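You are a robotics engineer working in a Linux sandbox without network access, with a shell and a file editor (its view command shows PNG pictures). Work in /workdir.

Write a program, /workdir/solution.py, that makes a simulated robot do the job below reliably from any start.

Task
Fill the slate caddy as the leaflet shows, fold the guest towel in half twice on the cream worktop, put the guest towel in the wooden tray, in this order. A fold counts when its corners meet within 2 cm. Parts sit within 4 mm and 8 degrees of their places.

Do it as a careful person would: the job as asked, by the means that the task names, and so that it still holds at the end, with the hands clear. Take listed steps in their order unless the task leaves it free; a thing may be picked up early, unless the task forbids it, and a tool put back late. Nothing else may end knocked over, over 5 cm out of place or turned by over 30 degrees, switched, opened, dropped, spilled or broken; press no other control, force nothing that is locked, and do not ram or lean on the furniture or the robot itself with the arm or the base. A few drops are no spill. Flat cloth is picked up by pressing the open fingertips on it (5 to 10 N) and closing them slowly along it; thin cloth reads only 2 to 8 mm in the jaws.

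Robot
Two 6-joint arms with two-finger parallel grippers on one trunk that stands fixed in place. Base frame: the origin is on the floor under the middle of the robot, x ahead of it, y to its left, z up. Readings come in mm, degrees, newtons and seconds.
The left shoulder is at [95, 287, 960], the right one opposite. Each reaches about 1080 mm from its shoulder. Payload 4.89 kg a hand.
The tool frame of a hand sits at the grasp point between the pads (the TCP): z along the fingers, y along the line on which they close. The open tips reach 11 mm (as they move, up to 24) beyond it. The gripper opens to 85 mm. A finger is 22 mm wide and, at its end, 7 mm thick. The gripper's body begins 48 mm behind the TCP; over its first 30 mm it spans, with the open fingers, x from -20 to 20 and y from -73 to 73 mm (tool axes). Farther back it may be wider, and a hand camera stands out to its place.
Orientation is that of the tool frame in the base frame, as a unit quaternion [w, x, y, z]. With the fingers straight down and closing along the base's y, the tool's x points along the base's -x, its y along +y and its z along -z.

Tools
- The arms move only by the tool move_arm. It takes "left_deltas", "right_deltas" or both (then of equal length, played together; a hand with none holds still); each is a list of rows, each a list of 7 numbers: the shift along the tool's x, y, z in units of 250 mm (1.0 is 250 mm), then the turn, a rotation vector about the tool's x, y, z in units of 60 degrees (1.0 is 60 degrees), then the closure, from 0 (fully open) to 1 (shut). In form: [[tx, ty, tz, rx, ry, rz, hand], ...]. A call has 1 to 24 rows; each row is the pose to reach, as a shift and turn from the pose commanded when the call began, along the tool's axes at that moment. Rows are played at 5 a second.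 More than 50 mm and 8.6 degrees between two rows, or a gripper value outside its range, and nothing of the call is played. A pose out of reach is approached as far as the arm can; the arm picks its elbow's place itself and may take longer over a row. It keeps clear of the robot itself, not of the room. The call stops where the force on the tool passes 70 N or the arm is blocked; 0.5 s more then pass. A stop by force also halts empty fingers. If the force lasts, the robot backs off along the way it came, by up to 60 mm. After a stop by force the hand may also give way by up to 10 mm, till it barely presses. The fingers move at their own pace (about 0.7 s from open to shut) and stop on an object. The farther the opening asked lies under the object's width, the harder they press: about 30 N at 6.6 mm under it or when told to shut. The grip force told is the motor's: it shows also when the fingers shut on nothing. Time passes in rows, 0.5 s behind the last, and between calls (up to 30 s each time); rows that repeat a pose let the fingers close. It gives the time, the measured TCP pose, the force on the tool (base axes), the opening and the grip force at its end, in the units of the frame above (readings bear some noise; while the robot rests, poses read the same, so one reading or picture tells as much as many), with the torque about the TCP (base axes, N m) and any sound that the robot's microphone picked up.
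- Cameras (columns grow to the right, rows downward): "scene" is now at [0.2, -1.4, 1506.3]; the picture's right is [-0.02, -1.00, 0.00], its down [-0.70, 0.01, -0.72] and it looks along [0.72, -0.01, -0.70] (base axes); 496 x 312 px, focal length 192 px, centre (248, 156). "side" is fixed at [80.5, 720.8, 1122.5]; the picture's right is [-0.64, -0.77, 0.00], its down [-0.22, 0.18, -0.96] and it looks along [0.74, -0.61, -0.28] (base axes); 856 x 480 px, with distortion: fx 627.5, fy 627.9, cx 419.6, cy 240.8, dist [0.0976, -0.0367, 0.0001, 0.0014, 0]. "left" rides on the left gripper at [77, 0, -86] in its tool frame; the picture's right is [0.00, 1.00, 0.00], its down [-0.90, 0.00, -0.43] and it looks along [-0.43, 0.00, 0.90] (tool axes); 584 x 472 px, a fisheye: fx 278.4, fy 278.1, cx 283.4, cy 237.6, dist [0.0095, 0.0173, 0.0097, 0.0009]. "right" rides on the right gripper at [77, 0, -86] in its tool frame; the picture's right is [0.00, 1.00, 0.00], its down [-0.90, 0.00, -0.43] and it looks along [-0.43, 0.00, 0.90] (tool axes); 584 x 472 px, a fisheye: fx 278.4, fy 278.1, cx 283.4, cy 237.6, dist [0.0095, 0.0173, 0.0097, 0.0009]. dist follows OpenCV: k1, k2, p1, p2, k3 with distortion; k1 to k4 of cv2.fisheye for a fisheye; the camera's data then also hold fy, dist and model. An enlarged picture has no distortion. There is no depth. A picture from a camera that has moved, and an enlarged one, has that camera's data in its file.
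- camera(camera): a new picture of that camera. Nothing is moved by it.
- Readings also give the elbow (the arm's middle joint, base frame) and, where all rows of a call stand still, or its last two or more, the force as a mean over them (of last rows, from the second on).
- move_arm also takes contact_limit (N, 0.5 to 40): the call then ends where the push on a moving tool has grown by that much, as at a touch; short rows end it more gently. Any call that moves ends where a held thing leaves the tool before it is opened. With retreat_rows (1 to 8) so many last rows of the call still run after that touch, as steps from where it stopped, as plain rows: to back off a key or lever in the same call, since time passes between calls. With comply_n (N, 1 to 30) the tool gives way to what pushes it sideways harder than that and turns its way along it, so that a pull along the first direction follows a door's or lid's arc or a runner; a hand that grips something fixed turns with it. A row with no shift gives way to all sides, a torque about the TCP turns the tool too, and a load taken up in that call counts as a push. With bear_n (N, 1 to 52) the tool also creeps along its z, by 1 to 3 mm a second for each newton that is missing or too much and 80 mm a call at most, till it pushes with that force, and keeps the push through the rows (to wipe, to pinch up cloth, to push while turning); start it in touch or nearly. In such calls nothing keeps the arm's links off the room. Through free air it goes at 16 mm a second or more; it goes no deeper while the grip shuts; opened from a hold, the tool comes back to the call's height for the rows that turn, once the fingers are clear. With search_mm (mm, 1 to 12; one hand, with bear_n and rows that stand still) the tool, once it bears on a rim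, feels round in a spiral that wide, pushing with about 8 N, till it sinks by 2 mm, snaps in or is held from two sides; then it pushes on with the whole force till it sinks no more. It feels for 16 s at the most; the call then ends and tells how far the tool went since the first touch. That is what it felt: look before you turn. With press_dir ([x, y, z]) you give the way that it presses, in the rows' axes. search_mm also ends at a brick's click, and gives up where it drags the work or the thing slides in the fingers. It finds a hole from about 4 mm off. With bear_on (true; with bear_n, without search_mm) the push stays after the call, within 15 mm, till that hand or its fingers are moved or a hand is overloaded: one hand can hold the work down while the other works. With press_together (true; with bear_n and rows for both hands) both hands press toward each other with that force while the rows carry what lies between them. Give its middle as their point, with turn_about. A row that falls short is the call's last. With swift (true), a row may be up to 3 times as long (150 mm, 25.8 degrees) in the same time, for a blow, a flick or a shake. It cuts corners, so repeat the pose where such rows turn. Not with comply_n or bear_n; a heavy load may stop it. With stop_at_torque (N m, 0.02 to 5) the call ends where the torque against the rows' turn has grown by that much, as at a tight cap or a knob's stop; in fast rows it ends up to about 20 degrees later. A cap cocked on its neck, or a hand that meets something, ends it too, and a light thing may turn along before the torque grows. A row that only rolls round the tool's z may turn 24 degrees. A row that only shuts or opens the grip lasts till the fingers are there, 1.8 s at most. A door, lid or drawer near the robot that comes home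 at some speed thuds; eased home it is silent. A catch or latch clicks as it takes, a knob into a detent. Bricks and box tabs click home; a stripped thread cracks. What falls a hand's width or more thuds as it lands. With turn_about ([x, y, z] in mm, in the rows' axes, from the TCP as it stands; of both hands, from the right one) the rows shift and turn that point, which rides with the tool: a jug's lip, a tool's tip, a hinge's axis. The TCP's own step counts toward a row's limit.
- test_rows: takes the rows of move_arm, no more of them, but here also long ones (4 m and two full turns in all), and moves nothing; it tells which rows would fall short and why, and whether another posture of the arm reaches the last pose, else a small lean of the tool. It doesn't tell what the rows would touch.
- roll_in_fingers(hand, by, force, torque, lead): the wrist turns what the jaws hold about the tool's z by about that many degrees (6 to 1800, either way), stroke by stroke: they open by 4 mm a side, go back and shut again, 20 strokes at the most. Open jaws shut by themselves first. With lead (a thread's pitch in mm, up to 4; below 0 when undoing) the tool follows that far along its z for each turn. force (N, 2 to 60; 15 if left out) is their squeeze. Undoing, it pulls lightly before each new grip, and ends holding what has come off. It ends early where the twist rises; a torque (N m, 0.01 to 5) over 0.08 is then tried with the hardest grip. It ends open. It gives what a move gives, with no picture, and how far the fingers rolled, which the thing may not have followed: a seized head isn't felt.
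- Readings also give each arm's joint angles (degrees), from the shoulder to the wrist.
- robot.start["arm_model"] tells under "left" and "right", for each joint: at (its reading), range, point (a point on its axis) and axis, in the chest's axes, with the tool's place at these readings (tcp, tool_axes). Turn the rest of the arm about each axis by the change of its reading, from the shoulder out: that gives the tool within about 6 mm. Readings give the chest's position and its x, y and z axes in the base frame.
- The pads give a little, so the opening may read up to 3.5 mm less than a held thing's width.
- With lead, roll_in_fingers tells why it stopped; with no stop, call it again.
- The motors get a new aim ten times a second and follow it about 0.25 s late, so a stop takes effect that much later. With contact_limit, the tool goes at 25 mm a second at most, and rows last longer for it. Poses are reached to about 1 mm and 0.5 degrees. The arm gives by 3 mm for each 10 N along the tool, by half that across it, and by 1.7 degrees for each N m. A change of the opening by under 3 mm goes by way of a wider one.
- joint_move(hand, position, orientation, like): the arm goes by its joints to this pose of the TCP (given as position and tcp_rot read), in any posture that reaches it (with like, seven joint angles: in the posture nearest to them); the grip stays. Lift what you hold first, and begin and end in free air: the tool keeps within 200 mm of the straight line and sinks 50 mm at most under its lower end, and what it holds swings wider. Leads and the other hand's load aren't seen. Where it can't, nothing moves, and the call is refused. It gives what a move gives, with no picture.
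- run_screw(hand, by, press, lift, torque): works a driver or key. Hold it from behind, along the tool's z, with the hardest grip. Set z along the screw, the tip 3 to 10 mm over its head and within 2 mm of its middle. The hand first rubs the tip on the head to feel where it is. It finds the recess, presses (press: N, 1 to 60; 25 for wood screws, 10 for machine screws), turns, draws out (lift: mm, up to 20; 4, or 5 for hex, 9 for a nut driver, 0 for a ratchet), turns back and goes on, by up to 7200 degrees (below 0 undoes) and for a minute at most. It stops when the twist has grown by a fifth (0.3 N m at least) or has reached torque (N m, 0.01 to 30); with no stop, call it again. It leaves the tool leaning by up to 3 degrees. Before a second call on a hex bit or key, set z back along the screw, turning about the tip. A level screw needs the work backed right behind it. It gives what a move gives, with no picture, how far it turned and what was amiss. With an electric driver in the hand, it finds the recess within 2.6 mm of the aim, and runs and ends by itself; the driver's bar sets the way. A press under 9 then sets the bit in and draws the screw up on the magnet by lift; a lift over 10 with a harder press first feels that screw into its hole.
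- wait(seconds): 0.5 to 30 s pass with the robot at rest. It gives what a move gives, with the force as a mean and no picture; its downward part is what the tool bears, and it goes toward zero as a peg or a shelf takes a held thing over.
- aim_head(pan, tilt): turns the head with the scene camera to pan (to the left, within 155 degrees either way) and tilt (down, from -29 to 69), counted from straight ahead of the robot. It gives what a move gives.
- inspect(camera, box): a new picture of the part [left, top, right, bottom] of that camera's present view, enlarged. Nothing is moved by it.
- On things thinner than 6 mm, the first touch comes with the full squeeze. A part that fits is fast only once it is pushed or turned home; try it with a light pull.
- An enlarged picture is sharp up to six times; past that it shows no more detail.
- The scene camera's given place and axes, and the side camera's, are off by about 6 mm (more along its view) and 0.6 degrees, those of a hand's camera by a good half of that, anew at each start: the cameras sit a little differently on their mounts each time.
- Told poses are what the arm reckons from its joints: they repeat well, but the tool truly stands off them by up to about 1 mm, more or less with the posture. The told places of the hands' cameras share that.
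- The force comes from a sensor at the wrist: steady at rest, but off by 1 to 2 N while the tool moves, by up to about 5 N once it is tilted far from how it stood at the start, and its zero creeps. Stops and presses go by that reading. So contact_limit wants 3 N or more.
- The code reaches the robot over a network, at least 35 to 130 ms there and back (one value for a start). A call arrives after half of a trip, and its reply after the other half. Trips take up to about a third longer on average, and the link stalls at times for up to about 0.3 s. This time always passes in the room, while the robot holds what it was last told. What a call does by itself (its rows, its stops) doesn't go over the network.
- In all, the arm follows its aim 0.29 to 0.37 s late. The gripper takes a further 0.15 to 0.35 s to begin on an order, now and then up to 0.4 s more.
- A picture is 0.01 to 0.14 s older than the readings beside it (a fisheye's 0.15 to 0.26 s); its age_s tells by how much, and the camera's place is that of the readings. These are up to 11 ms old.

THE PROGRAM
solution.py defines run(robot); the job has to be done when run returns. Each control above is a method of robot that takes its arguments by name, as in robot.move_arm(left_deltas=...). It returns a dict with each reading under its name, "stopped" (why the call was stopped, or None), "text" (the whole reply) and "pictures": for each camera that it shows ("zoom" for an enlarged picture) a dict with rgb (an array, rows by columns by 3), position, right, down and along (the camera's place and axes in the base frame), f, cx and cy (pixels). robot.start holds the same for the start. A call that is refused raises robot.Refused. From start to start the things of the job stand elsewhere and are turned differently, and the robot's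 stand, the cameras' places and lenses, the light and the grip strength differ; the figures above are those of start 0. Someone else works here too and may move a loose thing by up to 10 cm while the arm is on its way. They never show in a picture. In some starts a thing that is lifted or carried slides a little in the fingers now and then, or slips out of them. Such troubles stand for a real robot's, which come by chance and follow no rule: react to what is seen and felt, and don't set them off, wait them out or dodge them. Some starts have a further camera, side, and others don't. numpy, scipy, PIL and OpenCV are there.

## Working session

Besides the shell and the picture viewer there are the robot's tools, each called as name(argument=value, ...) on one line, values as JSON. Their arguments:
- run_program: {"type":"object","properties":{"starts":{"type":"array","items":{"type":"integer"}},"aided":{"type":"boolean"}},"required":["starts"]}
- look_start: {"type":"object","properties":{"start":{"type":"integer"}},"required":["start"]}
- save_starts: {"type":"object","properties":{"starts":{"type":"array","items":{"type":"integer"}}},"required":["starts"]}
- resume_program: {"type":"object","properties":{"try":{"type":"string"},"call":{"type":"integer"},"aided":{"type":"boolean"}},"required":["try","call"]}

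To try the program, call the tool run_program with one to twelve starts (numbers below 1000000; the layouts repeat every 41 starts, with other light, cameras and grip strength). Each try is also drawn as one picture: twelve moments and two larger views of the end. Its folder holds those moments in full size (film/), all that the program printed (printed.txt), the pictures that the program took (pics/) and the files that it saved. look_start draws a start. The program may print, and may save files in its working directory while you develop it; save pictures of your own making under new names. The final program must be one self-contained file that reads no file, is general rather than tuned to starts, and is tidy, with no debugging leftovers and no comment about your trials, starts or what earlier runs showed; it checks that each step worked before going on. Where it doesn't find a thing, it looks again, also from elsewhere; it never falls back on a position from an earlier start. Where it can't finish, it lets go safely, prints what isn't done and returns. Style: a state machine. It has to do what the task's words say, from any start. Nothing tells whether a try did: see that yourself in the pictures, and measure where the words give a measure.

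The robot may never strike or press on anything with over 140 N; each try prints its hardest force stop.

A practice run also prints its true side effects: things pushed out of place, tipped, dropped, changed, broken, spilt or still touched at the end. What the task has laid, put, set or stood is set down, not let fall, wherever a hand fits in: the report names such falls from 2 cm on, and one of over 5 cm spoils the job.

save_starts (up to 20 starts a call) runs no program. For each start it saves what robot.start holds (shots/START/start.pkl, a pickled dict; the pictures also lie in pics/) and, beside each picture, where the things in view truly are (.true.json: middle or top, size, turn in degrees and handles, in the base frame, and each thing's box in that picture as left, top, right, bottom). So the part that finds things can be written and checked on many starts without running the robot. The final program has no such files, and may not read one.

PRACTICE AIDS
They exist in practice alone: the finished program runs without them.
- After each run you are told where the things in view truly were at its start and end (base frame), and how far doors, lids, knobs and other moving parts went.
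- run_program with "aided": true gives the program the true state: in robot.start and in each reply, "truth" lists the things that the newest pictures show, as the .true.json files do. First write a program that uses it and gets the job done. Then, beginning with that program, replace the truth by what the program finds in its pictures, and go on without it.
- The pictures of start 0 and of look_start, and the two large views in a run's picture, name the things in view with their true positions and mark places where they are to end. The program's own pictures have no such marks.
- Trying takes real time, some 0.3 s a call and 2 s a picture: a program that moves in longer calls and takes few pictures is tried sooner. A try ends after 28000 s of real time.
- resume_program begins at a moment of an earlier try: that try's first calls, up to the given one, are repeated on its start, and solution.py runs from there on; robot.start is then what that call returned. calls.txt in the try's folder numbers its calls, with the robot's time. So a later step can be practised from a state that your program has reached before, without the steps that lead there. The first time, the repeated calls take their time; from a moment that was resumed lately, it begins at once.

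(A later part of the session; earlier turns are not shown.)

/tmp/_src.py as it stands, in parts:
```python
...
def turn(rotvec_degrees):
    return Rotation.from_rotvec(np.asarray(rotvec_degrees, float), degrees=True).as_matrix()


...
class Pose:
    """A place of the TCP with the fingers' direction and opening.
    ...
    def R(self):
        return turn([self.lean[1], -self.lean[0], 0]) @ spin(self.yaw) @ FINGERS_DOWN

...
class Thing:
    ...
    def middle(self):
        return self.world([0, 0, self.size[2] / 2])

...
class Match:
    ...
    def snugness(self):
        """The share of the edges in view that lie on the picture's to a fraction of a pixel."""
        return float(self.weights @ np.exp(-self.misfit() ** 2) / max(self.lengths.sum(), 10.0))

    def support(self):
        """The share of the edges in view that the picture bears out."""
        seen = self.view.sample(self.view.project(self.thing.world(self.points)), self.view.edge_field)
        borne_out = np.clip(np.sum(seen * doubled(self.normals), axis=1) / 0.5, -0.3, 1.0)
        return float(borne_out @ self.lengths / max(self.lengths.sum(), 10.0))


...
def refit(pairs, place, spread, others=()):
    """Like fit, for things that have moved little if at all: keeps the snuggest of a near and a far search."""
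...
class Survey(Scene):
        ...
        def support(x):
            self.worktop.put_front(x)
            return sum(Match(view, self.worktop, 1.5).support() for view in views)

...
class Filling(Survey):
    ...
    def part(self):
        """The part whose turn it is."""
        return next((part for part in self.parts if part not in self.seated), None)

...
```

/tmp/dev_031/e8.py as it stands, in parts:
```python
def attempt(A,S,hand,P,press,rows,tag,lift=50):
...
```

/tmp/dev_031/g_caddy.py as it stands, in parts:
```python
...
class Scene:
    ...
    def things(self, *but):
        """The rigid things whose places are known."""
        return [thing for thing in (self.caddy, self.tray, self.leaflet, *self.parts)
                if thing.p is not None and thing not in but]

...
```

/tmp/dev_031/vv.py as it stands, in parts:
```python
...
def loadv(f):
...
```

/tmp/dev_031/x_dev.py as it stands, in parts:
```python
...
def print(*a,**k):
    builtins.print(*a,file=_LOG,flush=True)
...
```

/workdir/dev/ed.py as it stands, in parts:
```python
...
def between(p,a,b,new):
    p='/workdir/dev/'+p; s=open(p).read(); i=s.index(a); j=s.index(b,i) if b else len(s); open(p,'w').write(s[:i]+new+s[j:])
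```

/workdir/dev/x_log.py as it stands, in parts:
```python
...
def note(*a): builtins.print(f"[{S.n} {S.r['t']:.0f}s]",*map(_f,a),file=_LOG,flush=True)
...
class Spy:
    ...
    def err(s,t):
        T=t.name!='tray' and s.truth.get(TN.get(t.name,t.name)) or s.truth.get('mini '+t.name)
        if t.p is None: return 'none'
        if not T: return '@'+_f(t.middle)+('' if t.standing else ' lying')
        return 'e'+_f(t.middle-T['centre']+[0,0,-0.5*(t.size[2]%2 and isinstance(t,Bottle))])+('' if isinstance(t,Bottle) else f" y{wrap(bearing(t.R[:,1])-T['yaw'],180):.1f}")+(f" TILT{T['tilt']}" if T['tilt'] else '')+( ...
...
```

View /workdir/out/m.png

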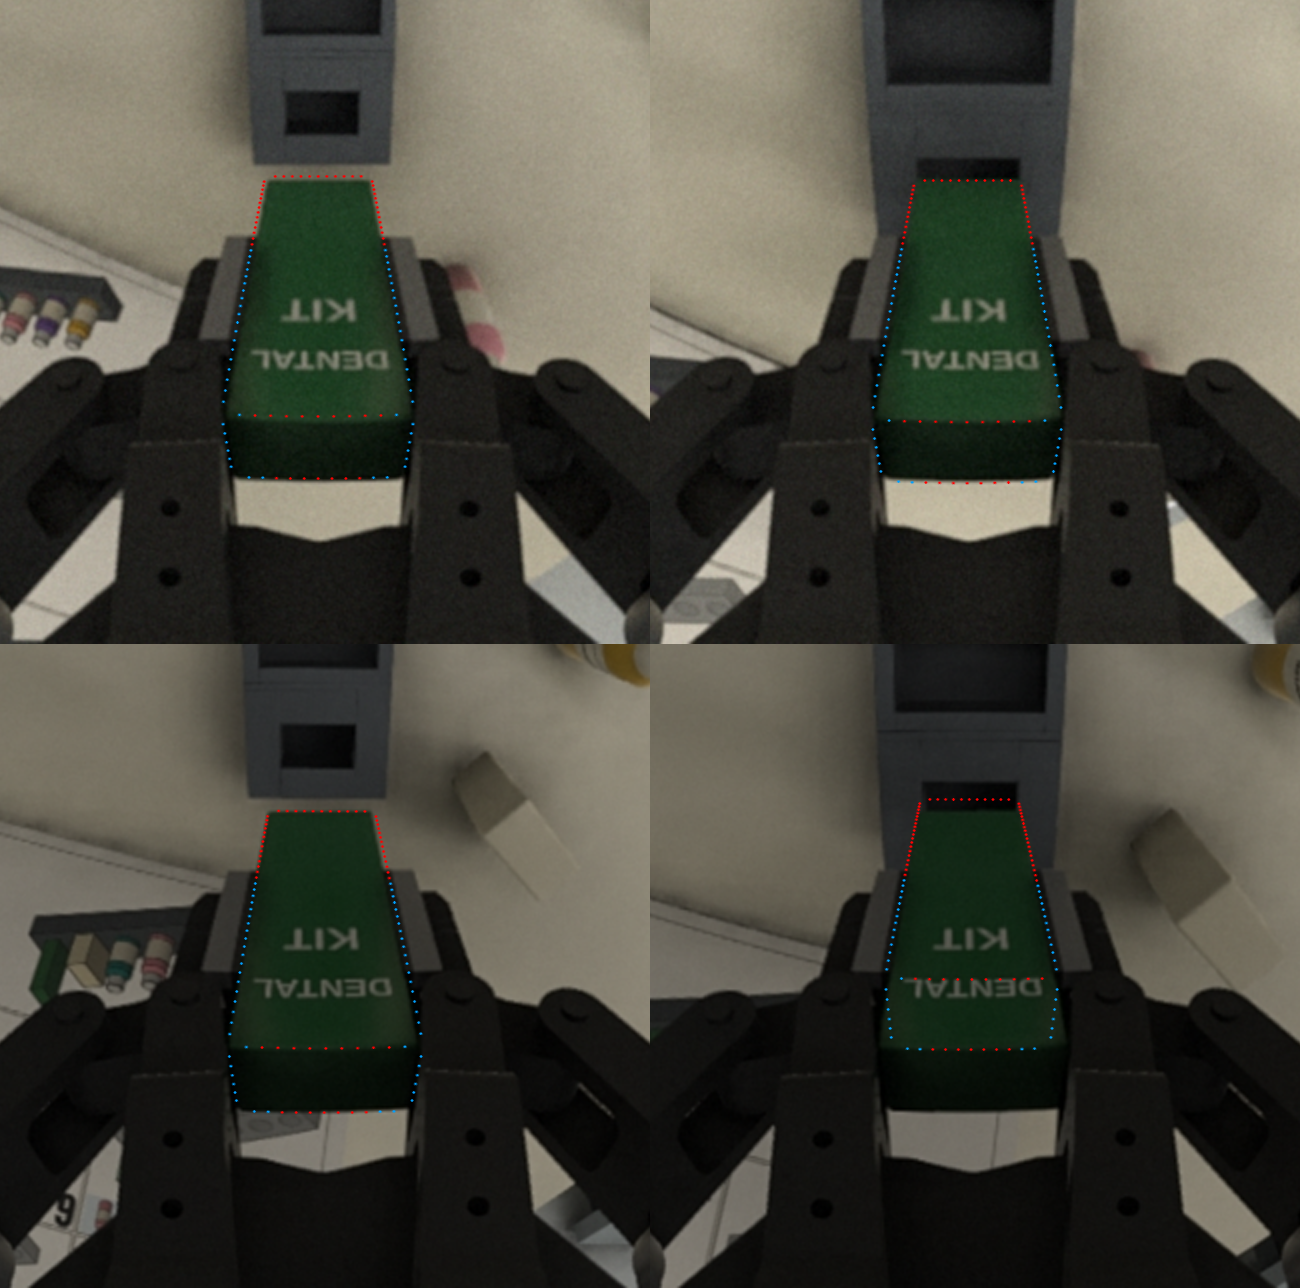

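```bash
cd /workdir; cat > /tmp/a2.py <<'E'
from vv import *
from multiprocessing import Pool
def one(f):
    v,T,d=loadv(f)
    if not d['tag'].startswith('insert '): return
    n=d['tag'][7:]; part=T[n]; tr=d['truth'].get(TN.get(n,n)) or d['truth'].get('mini '+n)
    if tr is None: return
    pose=Pose(**d['aim']['left']); true_dz=tr['centre'][2]-part.middle[2]+0.5*(n!='soap')
    p=pose.R.T@(part.p-pose.p); R=pose.R.T@part.R
    ways=np.array([np.cross([0,1,0],R[:,2]),[0,1,0],R[:,2]]); others=list(T.values())
    def place(x):
        s=turn([0,x[3],0]); part.p=pose.p+pose.R@(s@(p+x[:3]@ways)); part.R=pose.R@s@R
    out=[]
    x,(m,)=refit([(v,part)],place,(2.0,0.3,0.001,3.0),others); out.append((0,m.snugness(),m.support()))
    for slide in (-3.,-8.,-15.):
        st=np.array([0,0,slide,0]); x,(m,)=refit([(v,part)],lambda x:place(st+x),(3.0,0.5,4.0,6.0),others); out.append((slide+x[2],m.snugness(),m.support()))
    return f,n,true_dz,out
TN={'soap':'guest soap'}
fs=sorted(glob.glob('/workdir/runs/034_start*/v*.pkl')+glob.glob('/workdir/runs/025_start*/v*.pkl'))
with Pool(8) as P: res=[r for r in P.map(one,fs) if r]
pickle.dump(res,open('/tmp/slides.pkl','wb')); print(len(res))
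for f,n,dz,out in res:
    best=max(out[1:],key=lambda o:o[1])
    if abs(dz)>1.6 or (best[0]<-1.5 and best[1]>out[0][1]+0.0): print(f[14:],n,f'{dz:.1f}',' | '.join(f'{a:.1f} {b:.2f} {c:.2f}' for a,b,c in out))
E
nproc; time dev/py /tmp/a2.py
```

```text
2
310
025_start1/v007.pkl soap -2.2 0.0 0.42 0.79 | -2.5 0.73 0.87 | -2.5 0.74 0.87 | -13.1 0.52 0.70
025_start10/v002.pkl dental kit 1.2 0.0 0.81 0.94 | -1.0 0.89 0.94 | -10.4 0.66 0.54 | -18.9 0.89 0.73
025_start10/v004.pkl soap 0.1 0.0 0.72 0.83 | -1.8 0.91 0.88 | -9.7 0.46 0.65 | -18.8 0.59 0.69
025_start10/v005.pkl soap -0.7 0.0 0.70 0.94 | -1.6 0.91 0.93 | -12.4 0.49 0.54 | -14.9 0.57 0.58
025_start11/v004.pkl dental kit 0.0 0.0 0.81 0.99 | 1.2 0.66 0.97 | -15.1 0.59 0.84 | -13.0 0.90 0.73
025_start11/v007.pkl soap -1.6 0.0 0.65 0.88 | -2.6 0.84 0.97 | -2.8 0.84 0.98 | -15.7 0.48 0.47
025_start11/v020.pkl conditioner -2.0 0.0 0.60 0.59 | -1.8 0.82 0.83 | -8.3 0.29 0.38 | -15.6 0.37 0.42
025_start11/v026.pkl shampoo -3.9 0.0 0.51 0.76 | -4.0 0.81 0.99 | -5.4 0.53 0.97 | -16.8 0.38 0.32
025_start12/v001.pkl dental kit -1.1 0.0 0.58 0.89 | -1.6 0.84 0.95 | -9.2 0.86 0.82 | -14.7 0.51 0.46
025_start12/v002.pkl dental kit -0.4 0.0 0.62 0.87 | -1.4 0.83 0.91 | -8.8 0.85 0.78 | -16.1 0.69 0.58
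025_start12/v005.pkl soap -0.4 0.0 0.67 0.79 | -1.8 0.74 0.80 | -9.8 0.54 0.66 | -18.8 0.60 0.65
025_start12/v015.pkl lotion -2.0 0.0 0.57 0.78 | -0.1 0.58 0.79 | -10.7 0.41 0.55 | -14.4 0.41 0.48
025_start12/v017.pkl conditioner 1.9 0.0 0.61 0.92 | 3.2 0.64 0.89 | -7.8 0.32 0.56 | -14.2 0.42 0.55
025_start12/v018.pkl conditioner -1.8 0.0 0.67 0.94 | -2.5 0.69 0.94 | -2.6 0.70 0.95 | -14.2 0.45 0.74
025_start12/v019.pkl conditioner -1.0 0.0 0.62 0.89 | -1.7 0.66 0.83 | -7.5 0.45 0.63 | -15.6 0.60 0.73
025_start12/v022.pkl shampoo -3.0 0.0 0.69 0.91 | -3.2 0.70 0.98 | -3.4 0.70 0.98 | -14.4 0.42 0.65
025_start13/v001.pkl dental kit 0.1 0.0 0.72 0.97 | -1.8 0.92 0.96 | -11.7 0.74 0.62 | -16.1 0.82 0.83
025_start13/v002.pkl dental kit 0.2 0.0 0.69 0.90 | -1.8 0.86 0.97 | -7.6 0.54 0.75 | -16.6 0.86 0.81
025_start13/v004.pkl soap -5.5 0.0 0.64 0.93 | -7.4 0.91 0.98 | -7.6 0.89 0.98 | -19.0 0.51 0.58
025_start13/v005.pkl soap 2.6 0.0 0.87 0.99 | 0.5 0.89 0.98 | -12.8 0.66 0.69 | -15.8 0.76 0.74
025_start16/v002.pkl dental kit 0.9 0.0 0.74 0.93 | -2.6 0.84 0.97 | -9.1 0.55 0.74 | -15.5 0.57 0.73
025_start16/v004.pkl soap -0.4 0.0 0.70 0.88 | -2.1 0.90 0.93 | -10.3 0.54 0.69 | -16.7 0.59 0.71
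025_start16/v019.pkl shampoo -3.2 0.0 0.60 0.87 | -3.9 0.67 0.92 | -4.5 0.67 0.95 | -15.6 0.35 0.63
025_start17/v001.pkl dental kit 0.7 0.0 0.69 0.94 | -1.8 0.92 0.95 | -9.3 0.69 0.65 | -15.3 0.89 0.78
025_start17/v002.pkl dental kit 0.8 0.0 0.69 0.96 | -1.6 0.86 0.96 | -10.6 0.46 0.88 | -15.3 0.87 0.76
025_start17/v004.pkl soap -0.6 0.0 0.47 0.91 | -2.8 0.78 0.95 | -12.8 0.39 0.42 | -15.7 0.49 0.61
025_start17/v005.pkl soap 2.7 0.0 0.63 0.93 | 1.6 0.73 0.92 | -10.5 0.48 0.74 | -13.9 0.61 0.66
025_start17/v008.pkl soap -1.0 0.0 0.64 0.85 | -1.6 0.79 0.84 | -0.7 0.75 0.88 | -14.4 0.56 0.62
025_start17/v010.pkl shower gel -1.7 0.0 0.55 0.86 | -2.3 0.64 0.82 | -2.6 0.64 0.82 | -14.3 0.27 0.53
025_start17/v011.pkl shower gel -2.0 0.0 0.60 0.96 | -2.3 0.68 0.97 | -2.6 0.68 0.97 | -14.8 0.34 0.68
025_start17/v012.pkl shower gel -1.0 0.0 0.62 0.96 | -1.2 0.67 0.97 | -1.6 0.68 0.97 | -15.0 0.39 0.84
025_start4/v001.pkl dental kit 1.2 0.0 0.85 0.97 | -0.6 0.93 0.97 | -10.9 0.73 0.62 | -14.1 0.93 0.80
025_start4/v004.pkl soap 0.4 0.0 0.69 0.89 | -1.8 0.82 0.96 | -12.7 0.55 0.50 | -20.1 0.63 0.65
025_start4/v005.pkl soap -0.8 0.0 0.66 0.85 | -1.7 0.83 0.96 | -9.1 0.48 0.46 | -16.2 0.67 0.53
025_start4/v011.pkl lotion -2.2 0.0 0.60 0.95 | -3.2 0.68 0.96 | -7.9 0.33 0.57 | -15.4 0.48 0.64
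025_start5/v017.pkl conditioner -2.2 0.0 0.65 0.93 | -2.8 0.68 0.94 | -3.0 0.68 0.94 | -15.2 0.39 0.63
025_start9/v019.pkl shampoo -7.1 0.0 0.18 0.51 | -7.8 0.58 0.85 | -8.4 0.58 0.86 | -10.6 0.52 0.88
025_start9/v020.pkl shampoo -5.2 0.0 0.57 0.81 | -5.4 0.58 0.93 | -6.0 0.59 0.94 | -18.8 0.30 0.77
034_start14/v003.pkl soap -0.4 0.0 0.65 0.83 | -2.1 0.88 0.97 | -9.7 0.50 0.66 | -18.5 0.71 0.73
034_start14/v008.pkl lotion 1.6 0.0 0.66 0.93 | 0.3 0.68 0.91 | -9.4 0.27 0.47 | -14.3 0.41 0.64
034_start14/v012.pkl shampoo 1.7 0.0 0.62 1.00 | 0.6 0.70 1.00 | -8.7 0.34 0.52 | -13.7 0.42 0.52
034_start18/v003.pkl soap 0.4 0.0 0.57 0.91 | -2.4 0.79 0.96 | -7.9 0.52 0.61 | -13.8 0.52 0.54
034_start18/v004.pkl soap 2.9 0.0 0.85 0.97 | 0.1 0.86 0.97 | -15.0 0.62 0.65 | -19.9 0.75 0.78
034_start19/v001.pkl dental kit 0.8 0.0 0.73 0.95 | -0.7 0.80 0.95 | -8.4 0.65 0.58 | -14.3 0.87 0.77
034_start19/v002.pkl dental kit 15.3 0.0 0.76 0.77 | -1.8 0.76 0.88 | -11.1 0.58 0.62 | -15.6 0.70 0.60
034_start2/v004.pkl soap 0.1 0.0 0.70 0.87 | -1.5 0.88 0.95 | -9.1 0.53 0.58 | -18.8 0.63 0.65
034_start2/v005.pkl soap 1.7 0.0 0.75 0.96 | 2.2 0.81 0.97 | -15.2 0.53 0.51 | -17.8 0.61 0.78
034_start2/v006.pkl soap 0.3 0.0 0.89 0.90 | -1.9 0.92 0.90 | -3.7 0.88 0.88 | -16.7 0.62 0.50
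034_start20/v002.pkl dental kit 0.0 0.0 0.67 0.95 | -1.5 0.87 0.95 | -16.1 0.80 0.84 | -13.0 0.81 0.69
034_start20/v004.pkl soap 0.1 0.0 0.71 0.74 | -1.9 0.85 0.94 | -10.6 0.51 0.59 | -13.6 0.55 0.66
034_start24/v005.pkl soap -5.0 0.0 0.33 0.77 | -4.8 0.75 0.92 | -4.3 0.59 0.93 | -17.5 0.53 0.48
034_start24/v010.pkl conditioner -13.9 0.0 0.32 0.68 | -2.5 0.46 0.77 | -14.6 0.65 0.95 | -15.1 0.65 0.94
034_start24/v012.pkl shampoo 1.7 0.0 0.51 0.95 | 1.1 0.60 0.94 | -7.4 0.32 0.72 | -13.5 0.30 0.43
034_start24/v013.pkl shampoo 1.8 0.0 0.55 0.96 | 1.0 0.64 0.96 | -8.4 0.40 0.59 | -13.5 0.46 0.61
034_start26/v010.pkl lotion -1.7 0.0 0.52 0.77 | -2.3 0.62 0.81 | -3.3 0.58 0.82 | -15.2 0.47 0.61
034_start27/v002.pkl dental kit 1.2 0.0 0.82 0.96 | -0.3 0.82 0.96 | -10.5 0.65 0.52 | -11.8 0.86 0.69
034_start27/v004.pkl soap -0.7 0.0 0.63 0.78 | -2.4 0.84 0.91 | -10.4 0.53 0.55 | -17.7 0.59 0.67
034_start27/v005.pkl soap 2.2 0.0 0.78 0.97 | 0.8 0.85 0.95 | -8.6 0.49 0.58 | -13.7 0.62 0.48
034_start27/v014.pkl shampoo -0.9 0.0 0.58 0.90 | -1.7 0.64 0.93 | -2.0 0.66 0.93 | -16.1 0.34 0.53
034_start27/v015.pkl shampoo -1.1 0.0 0.58 0.90 | -1.7 0.66 0.95 | -2.0 0.66 0.96 | -16.0 0.45 0.69
034_start28/v002.pkl dental kit 1.7 0.0 0.85 0.96 | -0.3 0.87 0.96 | -13.8 0.64 0.79 | -11.9 0.80 0.77
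034_start28/v004.pkl soap -0.0 0.0 0.73 0.93 | -1.6 0.88 1.00 | -9.6 0.53 0.69 | -13.7 0.57 0.72
034_start28/v005.pkl soap 2.1 0.0 0.82 0.99 | 0.9 0.86 0.97 | -8.8 0.51 0.74 | -13.5 0.53 0.59
034_start28/v007.pkl shower gel 2.0 0.0 0.63 0.96 | 1.0 0.71 0.94 | -9.5 0.28 0.62 | -17.3 0.33 0.46
034_start28/v008.pkl shower gel 1.9 0.0 0.65 0.94 | 0.7 0.72 0.94 | 0.5 0.71 0.94 | -15.6 0.45 0.66
034_start7/v009.pkl conditioner -2.8 0.0 0.60 0.85 | -3.3 0.72 0.95 | -3.5 0.72 0.95 | -15.5 0.34 0.47
real	0m31.867s
user	0m58.935s
sys	0m2.917s
```

```bash
cd /workdir/dev; python3 - <<'E'
from ed import *
between('g_caddy.py',"        x, (match,) = refit([(view, part)], place, (2.0, 0.3, 0.001, 3.0), self.things())","    def line_up",'''        def attempt(slide, spread):
            start = np.array([0, 0, slide, 0])
            x, (match,) = refit([(view, part)], lambda x: place(start + x), spread, self.things())
            return match.snugness() + 2 * match.support(), match.support(), start + x

        best = attempt(0.0, (2.0, 0.3, 0.001, 3.0))
        if may_slide:
            slid = max((attempt(slide, (3.0, 0.5, 4.0, 6.0)) for slide in (-3.0, -8.0, -15.0)), key=lambda a: a[0])
            if slid[2][2] < -2.7 and slid[0] > best[0] + 0.1:
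                best = slid
        place(best[2])
        note(' in hand',best[2],best[1],best[0],'err',S.err(part)) #dev
        return best[1] > 0.5

''')
E
cat ed.py; sed -n '/def check_grip/,/def line_up/p' g_caddy.py; cat h_cloth.py
```

```text
def sub(p,a,b,n=1):
    p='/workdir/dev/'+p; s=open(p).read(); assert s.count(a)>=1,(p,a[:60]); open(p,'w').write(s.replace(a,b) if n==0 else s.replace(a,b,n))
def between(p,a,b,new):
    p='/workdir/dev/'+p; s=open(p).read(); i=s.index(a); j=s.index(b,i) if b else len(s); open(p,'w').write(s[:i]+new+s[j:])
    def check_grip(self, view, may_slide=True):
        """Measures how the part lies between the fingers, where it may have slid and turned."""
        part, grip, pose = self.part, self.grip, self.arms.measured(FILLER)
        p, R = grip.p, grip.R
        ways = np.array([np.cross([0, 1, 0], R[:, 2]), [0, 1, 0], R[:, 2]])

        def place(x):
            swing = turn([0, x[3], 0])
            grip.p, grip.R = swing @ (p + x[:3] @ ways), swing @ R
            grip.carry(part, pose)

        def attempt(slide, spread):
            start = np.array([0, 0, slide, 0])
            x, (match,) = refit([(view, part)], lambda x: place(start + x), spread, self.things())
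            return match.snugness() + 2 * match.support(), match.support(), start + x

        best = attempt(0.0, (2.0, 0.3, 0.001, 3.0))
        if may_slide:
            slid = max((attempt(slide, (3.0, 0.5, 4.0, 6.0)) for slide in (-3.0, -8.0, -15.0)), key=lambda a: a[0])
            if slid[2][2] < -2.7 and slid[0] > best[0] + 0.1:
                best = slid
        place(best[2])
        note(' in hand',best[2],best[1],best[0],'err',S.err(part)) #dev
        return best[1] > 0.5

    def line_up(self, may_slide=True):


# ----------------------------------------------------------------------------
# Seeing the towel
# ----------------------------------------------------------------------------

TOWEL_LENGTH, TOWEL_WIDTH = 405.0, 272.0
LEVEL = np.eye(3)[:2]


def cloth_pixels(view):
    """The pixels that show the towel; bluish grey counts only beside its full colour."""
    tinted = view.coloured("towel")
    core = tinted & (view.tints[..., :2] @ unit(TINTS["towel"]) > 0.37)
    return grown(tinted & grown(grown(core, -1), 3), 1)


def straight_line(points):
    """The middle and the direction, from first to last, of a line through these points, and their scatter about it."""
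    middle = points.mean(axis=0)
    _, spreads, axes = np.linalg.svd(points - middle, full_matrices=False)
    return middle, axes[0] * np.sign(axes[0] @ (points[-1] - points[0])), spreads[1] / np.sqrt(len(points))


def crossing(first, second):
    """Where two lines meet; each is given by a point and a direction."""
    steps = np.linalg.lstsq(np.column_stack([first[1], -second[1]]), second[0] - first[0], rcond=None)[0]
    return first[0] + steps[0] * first[1]


class Corner:
    """A point of an outline with the two edges that leave it, and how far each runs straight."""

    def __init__(self, p, edges, lengths):
        self.p, self.edges, self.lengths = p, np.array(edges), np.array(lengths)

    @property
    def angle(self):
        return np.degrees(np.arccos(np.clip(self.edges[0] @ self.edges[1], -1, 1)))

    @property
    def inward(self):
        return unit(self.edges.sum(axis=0))


class Outline:
    """The outline of the largest patch of a mask, as it falls on a plane; it has a point for each mm."""

    def __init__(self, view, mask, origin, axes):
        self.eye, self.origin, self.axes = view.origin, np.array(origin, float), np.array(axes)
        contours, _ = cv2.findContours(mask.astype(np.uint8), cv2.RETR_EXTERNAL, cv2.CHAIN_APPROX_NONE)
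        pixels = max(contours, key=cv2.contourArea, default=np.zeros((1, 1, 2)))[:, 0].astype(float)
        if len(pixels) < 100:
            raise Trouble("the towel is not in view")
        rays, normal = view.rays(ndimage.gaussian_filter1d(pixels, 1.0, axis=0, mode="wrap")), np.cross(*self.axes)
        depths = np.clip((self.origin - self.eye) @ normal / (rays @ normal), 50, 2000)
        flat = (self.eye + rays * depths[:, None] - self.origin) @ self.axes.T
        self.area = cv2.contourArea(flat.astype(np.float32), oriented=True)
        flat, self.area = flat[::1 if self.area > 0 else -1], abs(self.area)
        lengths = np.cumsum(np.linalg.norm(flat - np.roll(flat, 1, axis=0), axis=1))
        self.flat = np.column_stack([np.interp(np.arange(lengths[-1]), lengths, values, period=lengths[-1])
                                     for values in flat.T])
        self.points = self.origin + self.flat @ self.axes
        self.clear = view.shows(view.project(self.points), 5.0) & ~hidden(view, self.points, None, ())

    def run(self, index, first, last):
        """The indices from first to last, counted along the outline from this index."""
        return (index + np.arange(first, last, np.sign(last - first))) % len(self.flat)

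    def tips(self, scale, widest):
        """The indices at which the outline, taken at this scale, is pointed, with an angle under widest."""
        ahead, behind = (np.roll(self.flat, shift, axis=0) - self.flat for shift in (-scale, scale))
        angles = np.degrees(np.arctan2(behind[:, 1], behind[:, 0]) - np.arctan2(ahead[:, 1], ahead[:, 0])) % 360
        sharpest = ndimage.minimum_filter1d(angles, 2 * scale + 1, mode="wrap")
        return [index for index in np.flatnonzero((angles == sharpest) & (angles < widest)) if self.clear[index]]

    def tip(self, index, scale):
        """The outline's point at this index with the chords that leave it."""
        ends = self.points[(index + np.array([scale, -scale])) % len(self.flat)]
        return Corner(self.points[index], [unit(end - self.points[index]) for end in ends], (scale, scale))

    def corner(self, index, longest):
        """Where the straight stretches on both sides of a tip meet."""
        lines = []
        for way in (1, -1):
            for length in range(longest, 10, -4):
                run = self.run(index, 3 * way, length * way)
                middle, edge, scatter = straight_line(self.flat[run])
                if scatter < 0.6 and self.clear[run].all():
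                    break
            lines.append((middle, edge, length))
        _, edges, lengths = map(np.array, zip(*lines))
        p = crossing(*lines)
        p = p if dist(p, self.flat[index]) < 6 else self.flat[index]
        return Corner(self.origin + p @ self.axes, edges @ self.axes, lengths)

    def corner_near(self, xy, reach, longest=44):
        """The square corner that is nearest to this place, or None."""
        corners = [self.corner(index, longest) for index in self.tips(20, 125)]
        return min((corner for corner in corners if dist(corner.p[:2], xy) < reach),
                   key=lambda corner: dist(corner.p[:2], xy), default=None)


def lying_outline(view, z):
    return Outline(view, cloth_pixels(view) & view.past_arms(80.0), UP * z, LEVEL)


def hanging_outline(view, top, facing=None):
    """The outline on an upright plane through top, which faces the camera unless another way is given."""
    facing = unit((top - view.origin)[:2]) if facing is None else facing
    mask = cloth_pixels(view)
    labels, _ = ndimage.label(mask)
    pixels = view.project(top + np.mgrid[-40:41:10, -40:41:10, -300:-100:10].reshape(3, -1).T)
    seen = view.sample(pixels[view.shows(pixels)].round(), labels.astype(np.float32)).astype(int)
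    return Outline(view, mask & (labels == np.bincount(seen[seen > 0], minlength=1).argmax()), top,
                   [at(across(facing), 0), UP])


class Flap:
    """A corner that stands out from the hanging towel: its place p and the direction of its lower edge."""

    def __init__(self, eyes, corners):
        rays = [unit(corner.p - eye) for eye, corner in zip(eyes, corners)]
        steps = np.linalg.lstsq(np.column_stack([rays[0], -rays[1]]), eyes[1] - eyes[0], rcond=None)[0]
        ends = [eye + step * ray for eye, step, ray in zip(eyes, steps, rays)]
        self.p, self.doubt = np.mean(ends, axis=0), dist(*ends)
        lower = [min(corner.edges, key=lambda edge: edge[2]) for corner in corners]
        edge = np.cross(*(np.cross(ray, edge) for ray, edge in zip(rays, lower)))
        self.edge = unit(edge * (edge @ lower[0]))

    def fits_under(self, top):
        """Whether it can be the end of a short edge that hangs from top."""
        depth, aside = top[2] - self.p[2], dist(top[:2], self.p[:2])
        return self.doubt < 10 and 185 < depth < 258 and aside < 150 and self.edge[2] > -0.68


def side_corners(outline, top):
    """The sharp corners at the sides of the hanging towel, about as far below its top as its short edge is long."""
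    corners = []
    for index in outline.tips(12, 135):
        corner = outline.corner(index, 28)
        low, high = np.argsort(corner.edges[:, 2])
        if (120 < top[2] - corner.p[2] < 330 and corner.angle < 122 and corner.edges[high, 2] > 0.6
                and -0.8 < corner.edges[low, 2] < 0.4 and corner.lengths[low] > 12):
            corners.append(corner)
    return corners
```

```bash
cd /workdir/dev; cat h_spread.py
```

```text
# ----------------------------------------------------------------------------
# States: picking the towel up and spreading it between the hands
# ----------------------------------------------------------------------------

HANG_Z, SPREAD_Z = 1255.0, 1190.0
WATCH_WAYS, WATCH_HEIGHTS = (10.0, 42.0, 74.0, 105.0), (HANG_Z - 90, HANG_Z - 220)
ONE_LAYER = 3.6
OTHER = {"left": "right", "right": "left"}


class Spreading(Filling):
    """One hand lets the towel hang from a corner, and the other takes the next corner along the short edge.

    A corner that was pinched from the worktop lies rolled in the fingers, so it is let go and taken anew in the air.
    """

    holder, flap, off_centre = "right", None, 0.0
    pinched, tail = True, None
    tried_spots, misses, hand_overs = (), 0, 0

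    @property
    def front(self):
        return self.worktop.front

    @property
    def free_strip(self):
        """The right and the left bound of the bare worktop between the tray and the caddy."""
        corners = np.array([(-0.5, -0.5, 0), (-0.5, 0.5, 0), (0.5, -0.5, 0), (0.5, 0.5, 0)])
        return (self.tray.world(corners * self.tray.size)[:, 1].max(),
                self.caddy.world(corners * self.caddy.size)[:, 1].min())

    @property
    def fold_y(self):
        right, left = self.free_strip
        return min(right + TOWEL_WIDTH / 2 + 45, (right + left) / 2)

    def has_cloth(self, *hands):
        return all(self.arms.aim[hand].gap == 0 and self.arms.width(hand) > 1.2 for hand in hands)

    def move(self, goals, **options):
        stopped = self.arms.move(goals, **options)
        if stopped:
            raise Trouble(stopped)

    def set_gap(self, gap, *hands):
        self.arms.move({hand: self.arms.aim[hand].but(gap=gap) for hand in hands})

    def pinch(self, hand, pose, press, rows, drift=0.0):
        """Presses the open fingers on the cloth under the pose and shuts them along it; a drift keeps one in place."""
        arms = self.arms
        arms.move({hand: pose.lifted(TABLE_Z + 8)}, contact_limit=4)
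        arms.move({hand: arms.aim[hand].moved(drift).but(gap=0)}, rows=rows, bear_n=press,
                  press_dir=(arms.aim[hand].R.T @ -UP).tolist())
        S.st('pinch') #dev

    def pinch_pose(self, spot, closing):
        """The nearer hand, and its pose over this spot of cloth with the fingers closing along this way."""
        hand = "right" if dist(spot, ARM_BASE["right"][:2]) < 50 + dist(spot, ARM_BASE["left"][:2]) else "left"
        pose = Pose(at(spot, TABLE_Z + 10), unwound(hand, spot, bearing(closing) - 90, 180), gap=50)
        return hand, within_reach(hand, pose).lifted(805)

    def tip_pose(self, tip):
        return self.pinch_pose((tip.p + 14 * tip.inward)[:2], across(tip.inward))

    def is_free(self, pose):
        points = hand_points(pose.lifted(TABLE_Z + 24))
        return pose.p[0] > self.front + 10 and all(thing.room(points).min() > 3 for thing in self.things())

    def pinch_up(self, hand, pose):
        """Pinches the cloth under the pose and lifts it a little. Returns whether it is held."""
        now = self.arms.aim[hand]
        pose = pose.but(yaw=now.yaw + wrap(pose.yaw - now.yaw, 180))
        self.move({hand: [pose.lifted(850), pose]})
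        self.pinch(hand, pose, 7, 3)
        self.move({hand: self.arms.aim[hand].moved(UP * 40)}, step=20)
        if not self.has_cloth(hand):
            self.set_gap(50, hand)
            return False
        self.holder, self.pinched, self.folds, self.stowed = hand, True, 0, False
        self.tail, self.tried_spots, self.misses, self.hand_overs = None, (), 0, 0
        return True

    def was_tried(self, spot):
        return any(dist(spot[:2], other[:2]) < 30 for other in self.tried_spots)

    def pick_towel(self):
        """Pinches the towel at a sharp, free tip: where its tail was laid, or else far from its bulk and in easy reach."""
        view = self.overlook()
        outline = lying_outline(view, TABLE_Z + 10)
        S.keep('heap',view); S.tw('heap') #dev
        tips = [outline.tip(index, 30) for index in outline.tips(30, 135)]
        tips = [tip for tip in tips if self.is_free(self.tip_pose(tip)[1]) and not self.was_tried(tip.p)]
        if not tips:
            return self.pull_towel_out
        if self.tail is None:
            bulk = outline.points.mean(axis=0)
            tip = max(tips, key=lambda tip: dist(tip.p, bulk) - tip.angle - dist(tip.p, ARM_BASE["right"]) / 4)
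        else:
            tip = min(tips, key=lambda tip: dist(tip.p[:2], self.tail) + tip.angle)
        hand, pose = self.tip_pose(tip)
        self.travel({hand: within_reach(hand, pose.lifted(880))})
        view = self.eyes.hand(hand)
        outline = lying_outline(view, TABLE_Z + 10)
        S.keep('heap close',view) #dev
        close = min((outline.tip(index, 30) for index in outline.tips(30, 150)),
                    key=lambda other: dist(other.p, tip.p), default=None)
        note('tip',tip.p,tip.angle,close and (close.p,close.angle),'nearest true',min(dist(c[:2],(close or tip).p[:2]) for c in S.own())) #dev
        self.tried_spots += (tip.p,)
        if close is None or dist(close.p, tip.p) > 35 or self.tip_pose(close)[0] != hand:
            return self.pick_towel
        return self.raise_towel if self.pinch_up(*self.tip_pose(close)) else self.pick_towel

    def pull_towel_out(self):
        """Takes a towel that offers no free corner by its middle, to lay it out anew."""
        view = self.overlook()
        flat = lying_outline(view, TABLE_Z + 15).flat.astype(np.float32)
        S.keep('heap',view); S.tw('to pull out') #dev
        (x0, y0), (x1, y1) = flat.min(axis=0), flat.max(axis=0)
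        spots = sorted(np.mgrid[max(x0, self.front + 25):x1:12, y0:y1:12].reshape(2, -1).T,
                       key=lambda spot: -cv2.pointPolygonTest(flat, spot.tolist(), True))
        for spot in spots[:60]:
            hand, pose = self.pinch_pose(spot, heading(90))
            in_tray = np.all(np.abs(self.tray.own(pose.p)[:2]) < self.tray.size[:2] / 2 - 45)
            if (in_tray or self.is_free(pose)) and not self.was_tried(spot):
                self.tried_spots += (spot,)
                self.travel({hand: within_reach(hand, pose.lifted(880))})
                return self.drop_towel if self.pinch_up(hand, pose) else self.pull_towel_out
        self.tried_spots = ()
        raise Trouble("the towel cannot be pinched where it lies")

    def hanging_pose(self, hand, yaw):
        right, left = self.free_strip
        p = np.array([self.front + 75, min(left - 90, 20 if hand == "left" else max(right + 60, -150)), HANG_Z])
        return within_reach(hand, Pose(p, outward(hand, p), gap=0)).but(yaw=yaw)

    def raise_towel(self):
        hand, now = self.holder, self.arms.aim[self.holder]
        top = self.hanging_pose(hand, now.yaw)
        self.move({hand: [within_reach(hand, now.toward(top, 0.5).lifted(1030)), top]}, step=35)
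        return self.seek_flap

    def go_round(self, pose, **options):
        """Takes the free hand to the pose on an arc round the hanging towel."""
        free, axis = OTHER[self.holder], self.arms.aim[self.holder].p[:2]
        now = self.arms.aim[free]
        steps = int(abs(pose.yaw - now.yaw) / 36) + 1
        way = [now.toward(pose, k / steps) for k in range(1, steps)]
        way = [step.but(p=at(axis + 200 * unit(step.p[:2] - axis), step.p[2])) for step in way]
        self.move({free: way + [pose]}, **options)

    def watch_corners(self, way, z):
        """Looks level at the hanging towel. Returns the camera's place and the side corners, once they are at rest."""
        free, top = OTHER[self.holder], self.arms.aim[self.holder].p
        ahead = heading(way * INWARD[free])
        self.go_round(Pose(at(top[:2] - 190 * ahead, z), way * INWARD[free], 68 * ahead), hold=2)
        before = []
        for _ in range(4):
            view = self.eyes.hand(free)
            corners = side_corners(hanging_outline(view, top), top)
            S.keep('hang',view); S.nb(self,view,corners,way) #dev
            if not corners or any(dist(a.p, b.p) < 4 for a in corners for b in before):
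                break
            before = corners
            self.arms.wait(0.5)
        return view.origin, corners

    def sight_flap(self, first_way):
        """Goes round the towel till views from two heights show the corner next to the held one, and returns it."""
        top = self.arms.aim[self.holder].p
        for way in sorted(WATCH_WAYS, key=lambda way: abs(way - first_way)):
            first, second = sorted(WATCH_HEIGHTS, key=lambda z: abs(z - self.arms.aim[OTHER[self.holder]].p[2]))
            eye, corners = self.watch_corners(way, first)
            if corners:
                other_eye, others = self.watch_corners(way, second)
                flaps = [Flap((eye, other_eye), (a, b)) for a in corners for b in others]
                for f in flaps: note('   flap',f.p-top,'d',dist(f.p,top),'doubt',f.doubt,'dir',bearing(f.edge),'slope',np.degrees(np.arcsin(f.edge[2])),'err',S.near(f.p)) #dev
                flaps = [flap for flap in flaps if flap.fits_under(top)]
                if flaps:
                    return max(flaps, key=lambda flap: flap.p[2])
        return None

    def flap_pose(self, flap):
        """The free hand's pose with its fingers round the flap, or None if the flap is turned too far from it."""
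        free, direction = OTHER[self.holder], bearing(flap.edge)
        gap = np.interp(dist(flap.p[:2], self.arms.aim[self.holder].p[:2]), (50, 70), (32, 46))
        for way in sorted(np.arange(0, 106, 5) * INWARD[free], key=lambda way: abs(wrap(way - direction))):
            pose = Pose(flap.p + 12 * UP, way, 66 * heading(way), gap)
            pose = pose.backed(-2).moved(10 * pose.R[:, 1] * (pose.R[:, 1] @ flap.edge))
            if abs(wrap(way - direction)) < 30 and reachable(free, pose, pose.backed(90)):
                return pose
        return None

    def turn_towel(self, turns):
        """Turns the hanging towel gently by the first of these angles that the wrist allows, and returns that angle."""
        hand, now = self.holder, self.arms.aim[self.holder]
        angle = next(angle for angle in (*turns, 0.0) if reachable(hand, now.but(yaw=now.yaw + angle), spare=0.0))
        shares = (1 - np.cos(np.linspace(0, np.pi, min(int(abs(angle) / 4.5) + 4, 25))[1:])) / 2
        self.arms.play({hand: [now.but(yaw=now.yaw + share * angle) for share in shares]})
        return angle

    def seek_flap(self):
        """Turns the towel till the next corner stands out toward the free hand."""
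        side, way = INWARD[OTHER[self.holder]], WATCH_WAYS[0]
        for _ in range(4 if self.pinched else 8):
            if not self.has_cloth(self.holder):
                break
            self.flap = self.sight_flap(way)
            if self.flap is None:
                self.turn_towel((60.0, -150.0))
                way = side * self.arms.aim[OTHER[self.holder]].yaw
            elif self.flap_pose(self.flap):
                return self.take_flap
            else:
                direction = bearing(self.flap.edge)
                turns = [side * aim - direction + lap for aim in (25, 90) for lap in (-360, 0, 360)]
                way = (side * (direction + self.turn_towel(sorted(turns, key=abs))) + 110) % 180 - 20
        return self.drop_towel

    def take_flap(self):
        """Closes the free hand on the flap, and makes sure that it holds a single layer."""
        free, pose = OTHER[self.holder], self.flap_pose(self.flap)
        self.go_round(pose.backed(90))
        self.move({free: pose}, step=30)
        self.set_gap(0, free)
        S.snap(); note('TAKE way',pose.yaw,'w',self.arms.width(free),'corner in tool',S.near(self.arms.aim[free].p,self.arms.aim[free].R)) #dev
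        if not self.has_cloth(free) or self.arms.width(free) > ONE_LAYER:
            self.move({free: [pose, pose.backed(100)]}, step=30)
            self.misses += 1
            if self.misses > (1 if self.pinched else 3):
                return self.drop_towel
            self.turn_towel((150.0, -150.0))
            return self.seek_flap
        self.holder = free
        return self.hand_over if self.pinched else self.stretch_towel

    def spread_pose(self, hand, p):
        """The pose at which the hand holds its corner with the towel hanging across the robot's view."""
        return within_reach(hand, Pose(p, 90 * INWARD[hand], gap=0))

    def hand_over(self):
        """Lets the towel hang from the newer grip; the older one lets its corner go where it will stand out."""
        new, old = self.holder, OTHER[self.holder]
        way = 80 * INWARD[old]
        top, now = self.hanging_pose(new, way + 180 * INWARD[new]), self.arms.aim[old]
        aside, scale = at(-heading(way), 0), min(1.0, dist(now.p, self.arms.aim[new].p) / 245)
        level = within_reach(old, Pose(top.p + scale * 190 * aside - 65 * UP, way, gap=0))
        low = Pose(top.p + scale * (110 * aside - 215 * UP), way, 62 * heading(way), gap=0)
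        self.move({new: [top.lifted(SPREAD_Z), top], old: [level, low]}, step=25, hold=3)
        self.set_gap(46, old)
        self.move({old: low.but(gap=46).backed(90)}, step=30)
        self.pinched, self.misses, self.hand_overs = False, 0, self.hand_overs + 1
        S.snap(); S.tw('handed over') #dev
        return self.seek_flap if self.hand_overs < 6 else self.drop_towel

    def stretch_towel(self):
        """Draws the short edge taut, checks that the towel hangs flat, and measures how it lies between the hands."""
        arms, x, y = self.arms, self.front + 60, self.fold_y
        self.move({hand: self.spread_pose(hand, [x, y - 95 * INWARD[hand], SPREAD_Z]) for hand in HANDS}, step=25, hold=3)
        for hand in HANDS:
            half = 115 if hand == "left" else 170
            if arms.move({hand: self.spread_pose(hand, [x, y - half * INWARD[hand], SPREAD_Z])}, contact_limit=3):
                break
        span = dist(arms.aim["left"].p, arms.aim["right"].p)
        S.st('stretched %.0f'%span) #dev
        if not self.has_cloth(*HANDS):
            return self.drop_towel
        if span < 215:
            return self.hand_over
        self.move({hand: self.spread_pose(hand, [x, y - (span / 2 - 3) * INWARD[hand], SPREAD_Z]) for hand in HANDS},
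                  step=15, hold=5)
        top = np.array([x, y, SPREAD_Z])
        view = self.eyes.zoom(top - 150 * UP, 720)
        S.keep('spread',view); S.tw('spread'); note('true ears',[S.near(arms.aim[h].p) for h in HANDS]) #dev
        points = hanging_outline(view, top, heading(0)).points
        levels = [points[abs(SPREAD_Z - depth - points[:, 2]) < 8, 1] for depth in range(40, 350, 50)]
        note('widths',[np.ptp(l) if len(l) else 0 for l in levels]) #dev
        if not all(len(level) and abs(np.ptp(level) - TOWEL_WIDTH) < 16 for level in levels):
            return self.hand_over
        across_top = points[abs(SPREAD_Z - 45 - points[:, 2]) < 8, 1]
        self.off_centre = np.clip((across_top.min() + across_top.max()) / 2 - y, -10, 10)
        note('off centre',self.off_centre) #dev
        return self.lay_towel

    def drop_towel(self):
        """Draws the hanging towel in over the worktop's edge, so that its lowest corner trails flat, and lays it down."""
        arms = self.arms
        holding = [hand for hand in (self.holder, OTHER[self.holder]) if self.has_cloth(hand)][:1]
        for hand in HANDS:
            if hand not in holding:
                self.set_gap(46, hand)
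                self.park(hand)
        for hand in holding:
            right, left = self.free_strip
            first, last = (right + 130, left - 120) if hand == "right" else (left - 140, right + 110)
            way = [Pose([self.front + x, y, z], outward(hand, (self.front + x, y)), gap=0) for x, y, z in (
                (-70, first, HANG_Z), (-70, first, 1095), (240, first, 1095), (245, last, 930), (180, last, 790))]
            lifted = within_reach(hand, arms.aim[hand].lifted(max(arms.aim[hand].p[2], 1000)))
            self.move({hand: [lifted, within_reach(hand, way[0])]}, step=30, hold=6)
            self.move({hand: [within_reach(hand, pose) for pose in way[1:]]}, step=25)
            self.set_gap(60, hand)
            self.tail = np.array([self.front + 80, first])
        self.folds = 0
        return self.pick_towel
```

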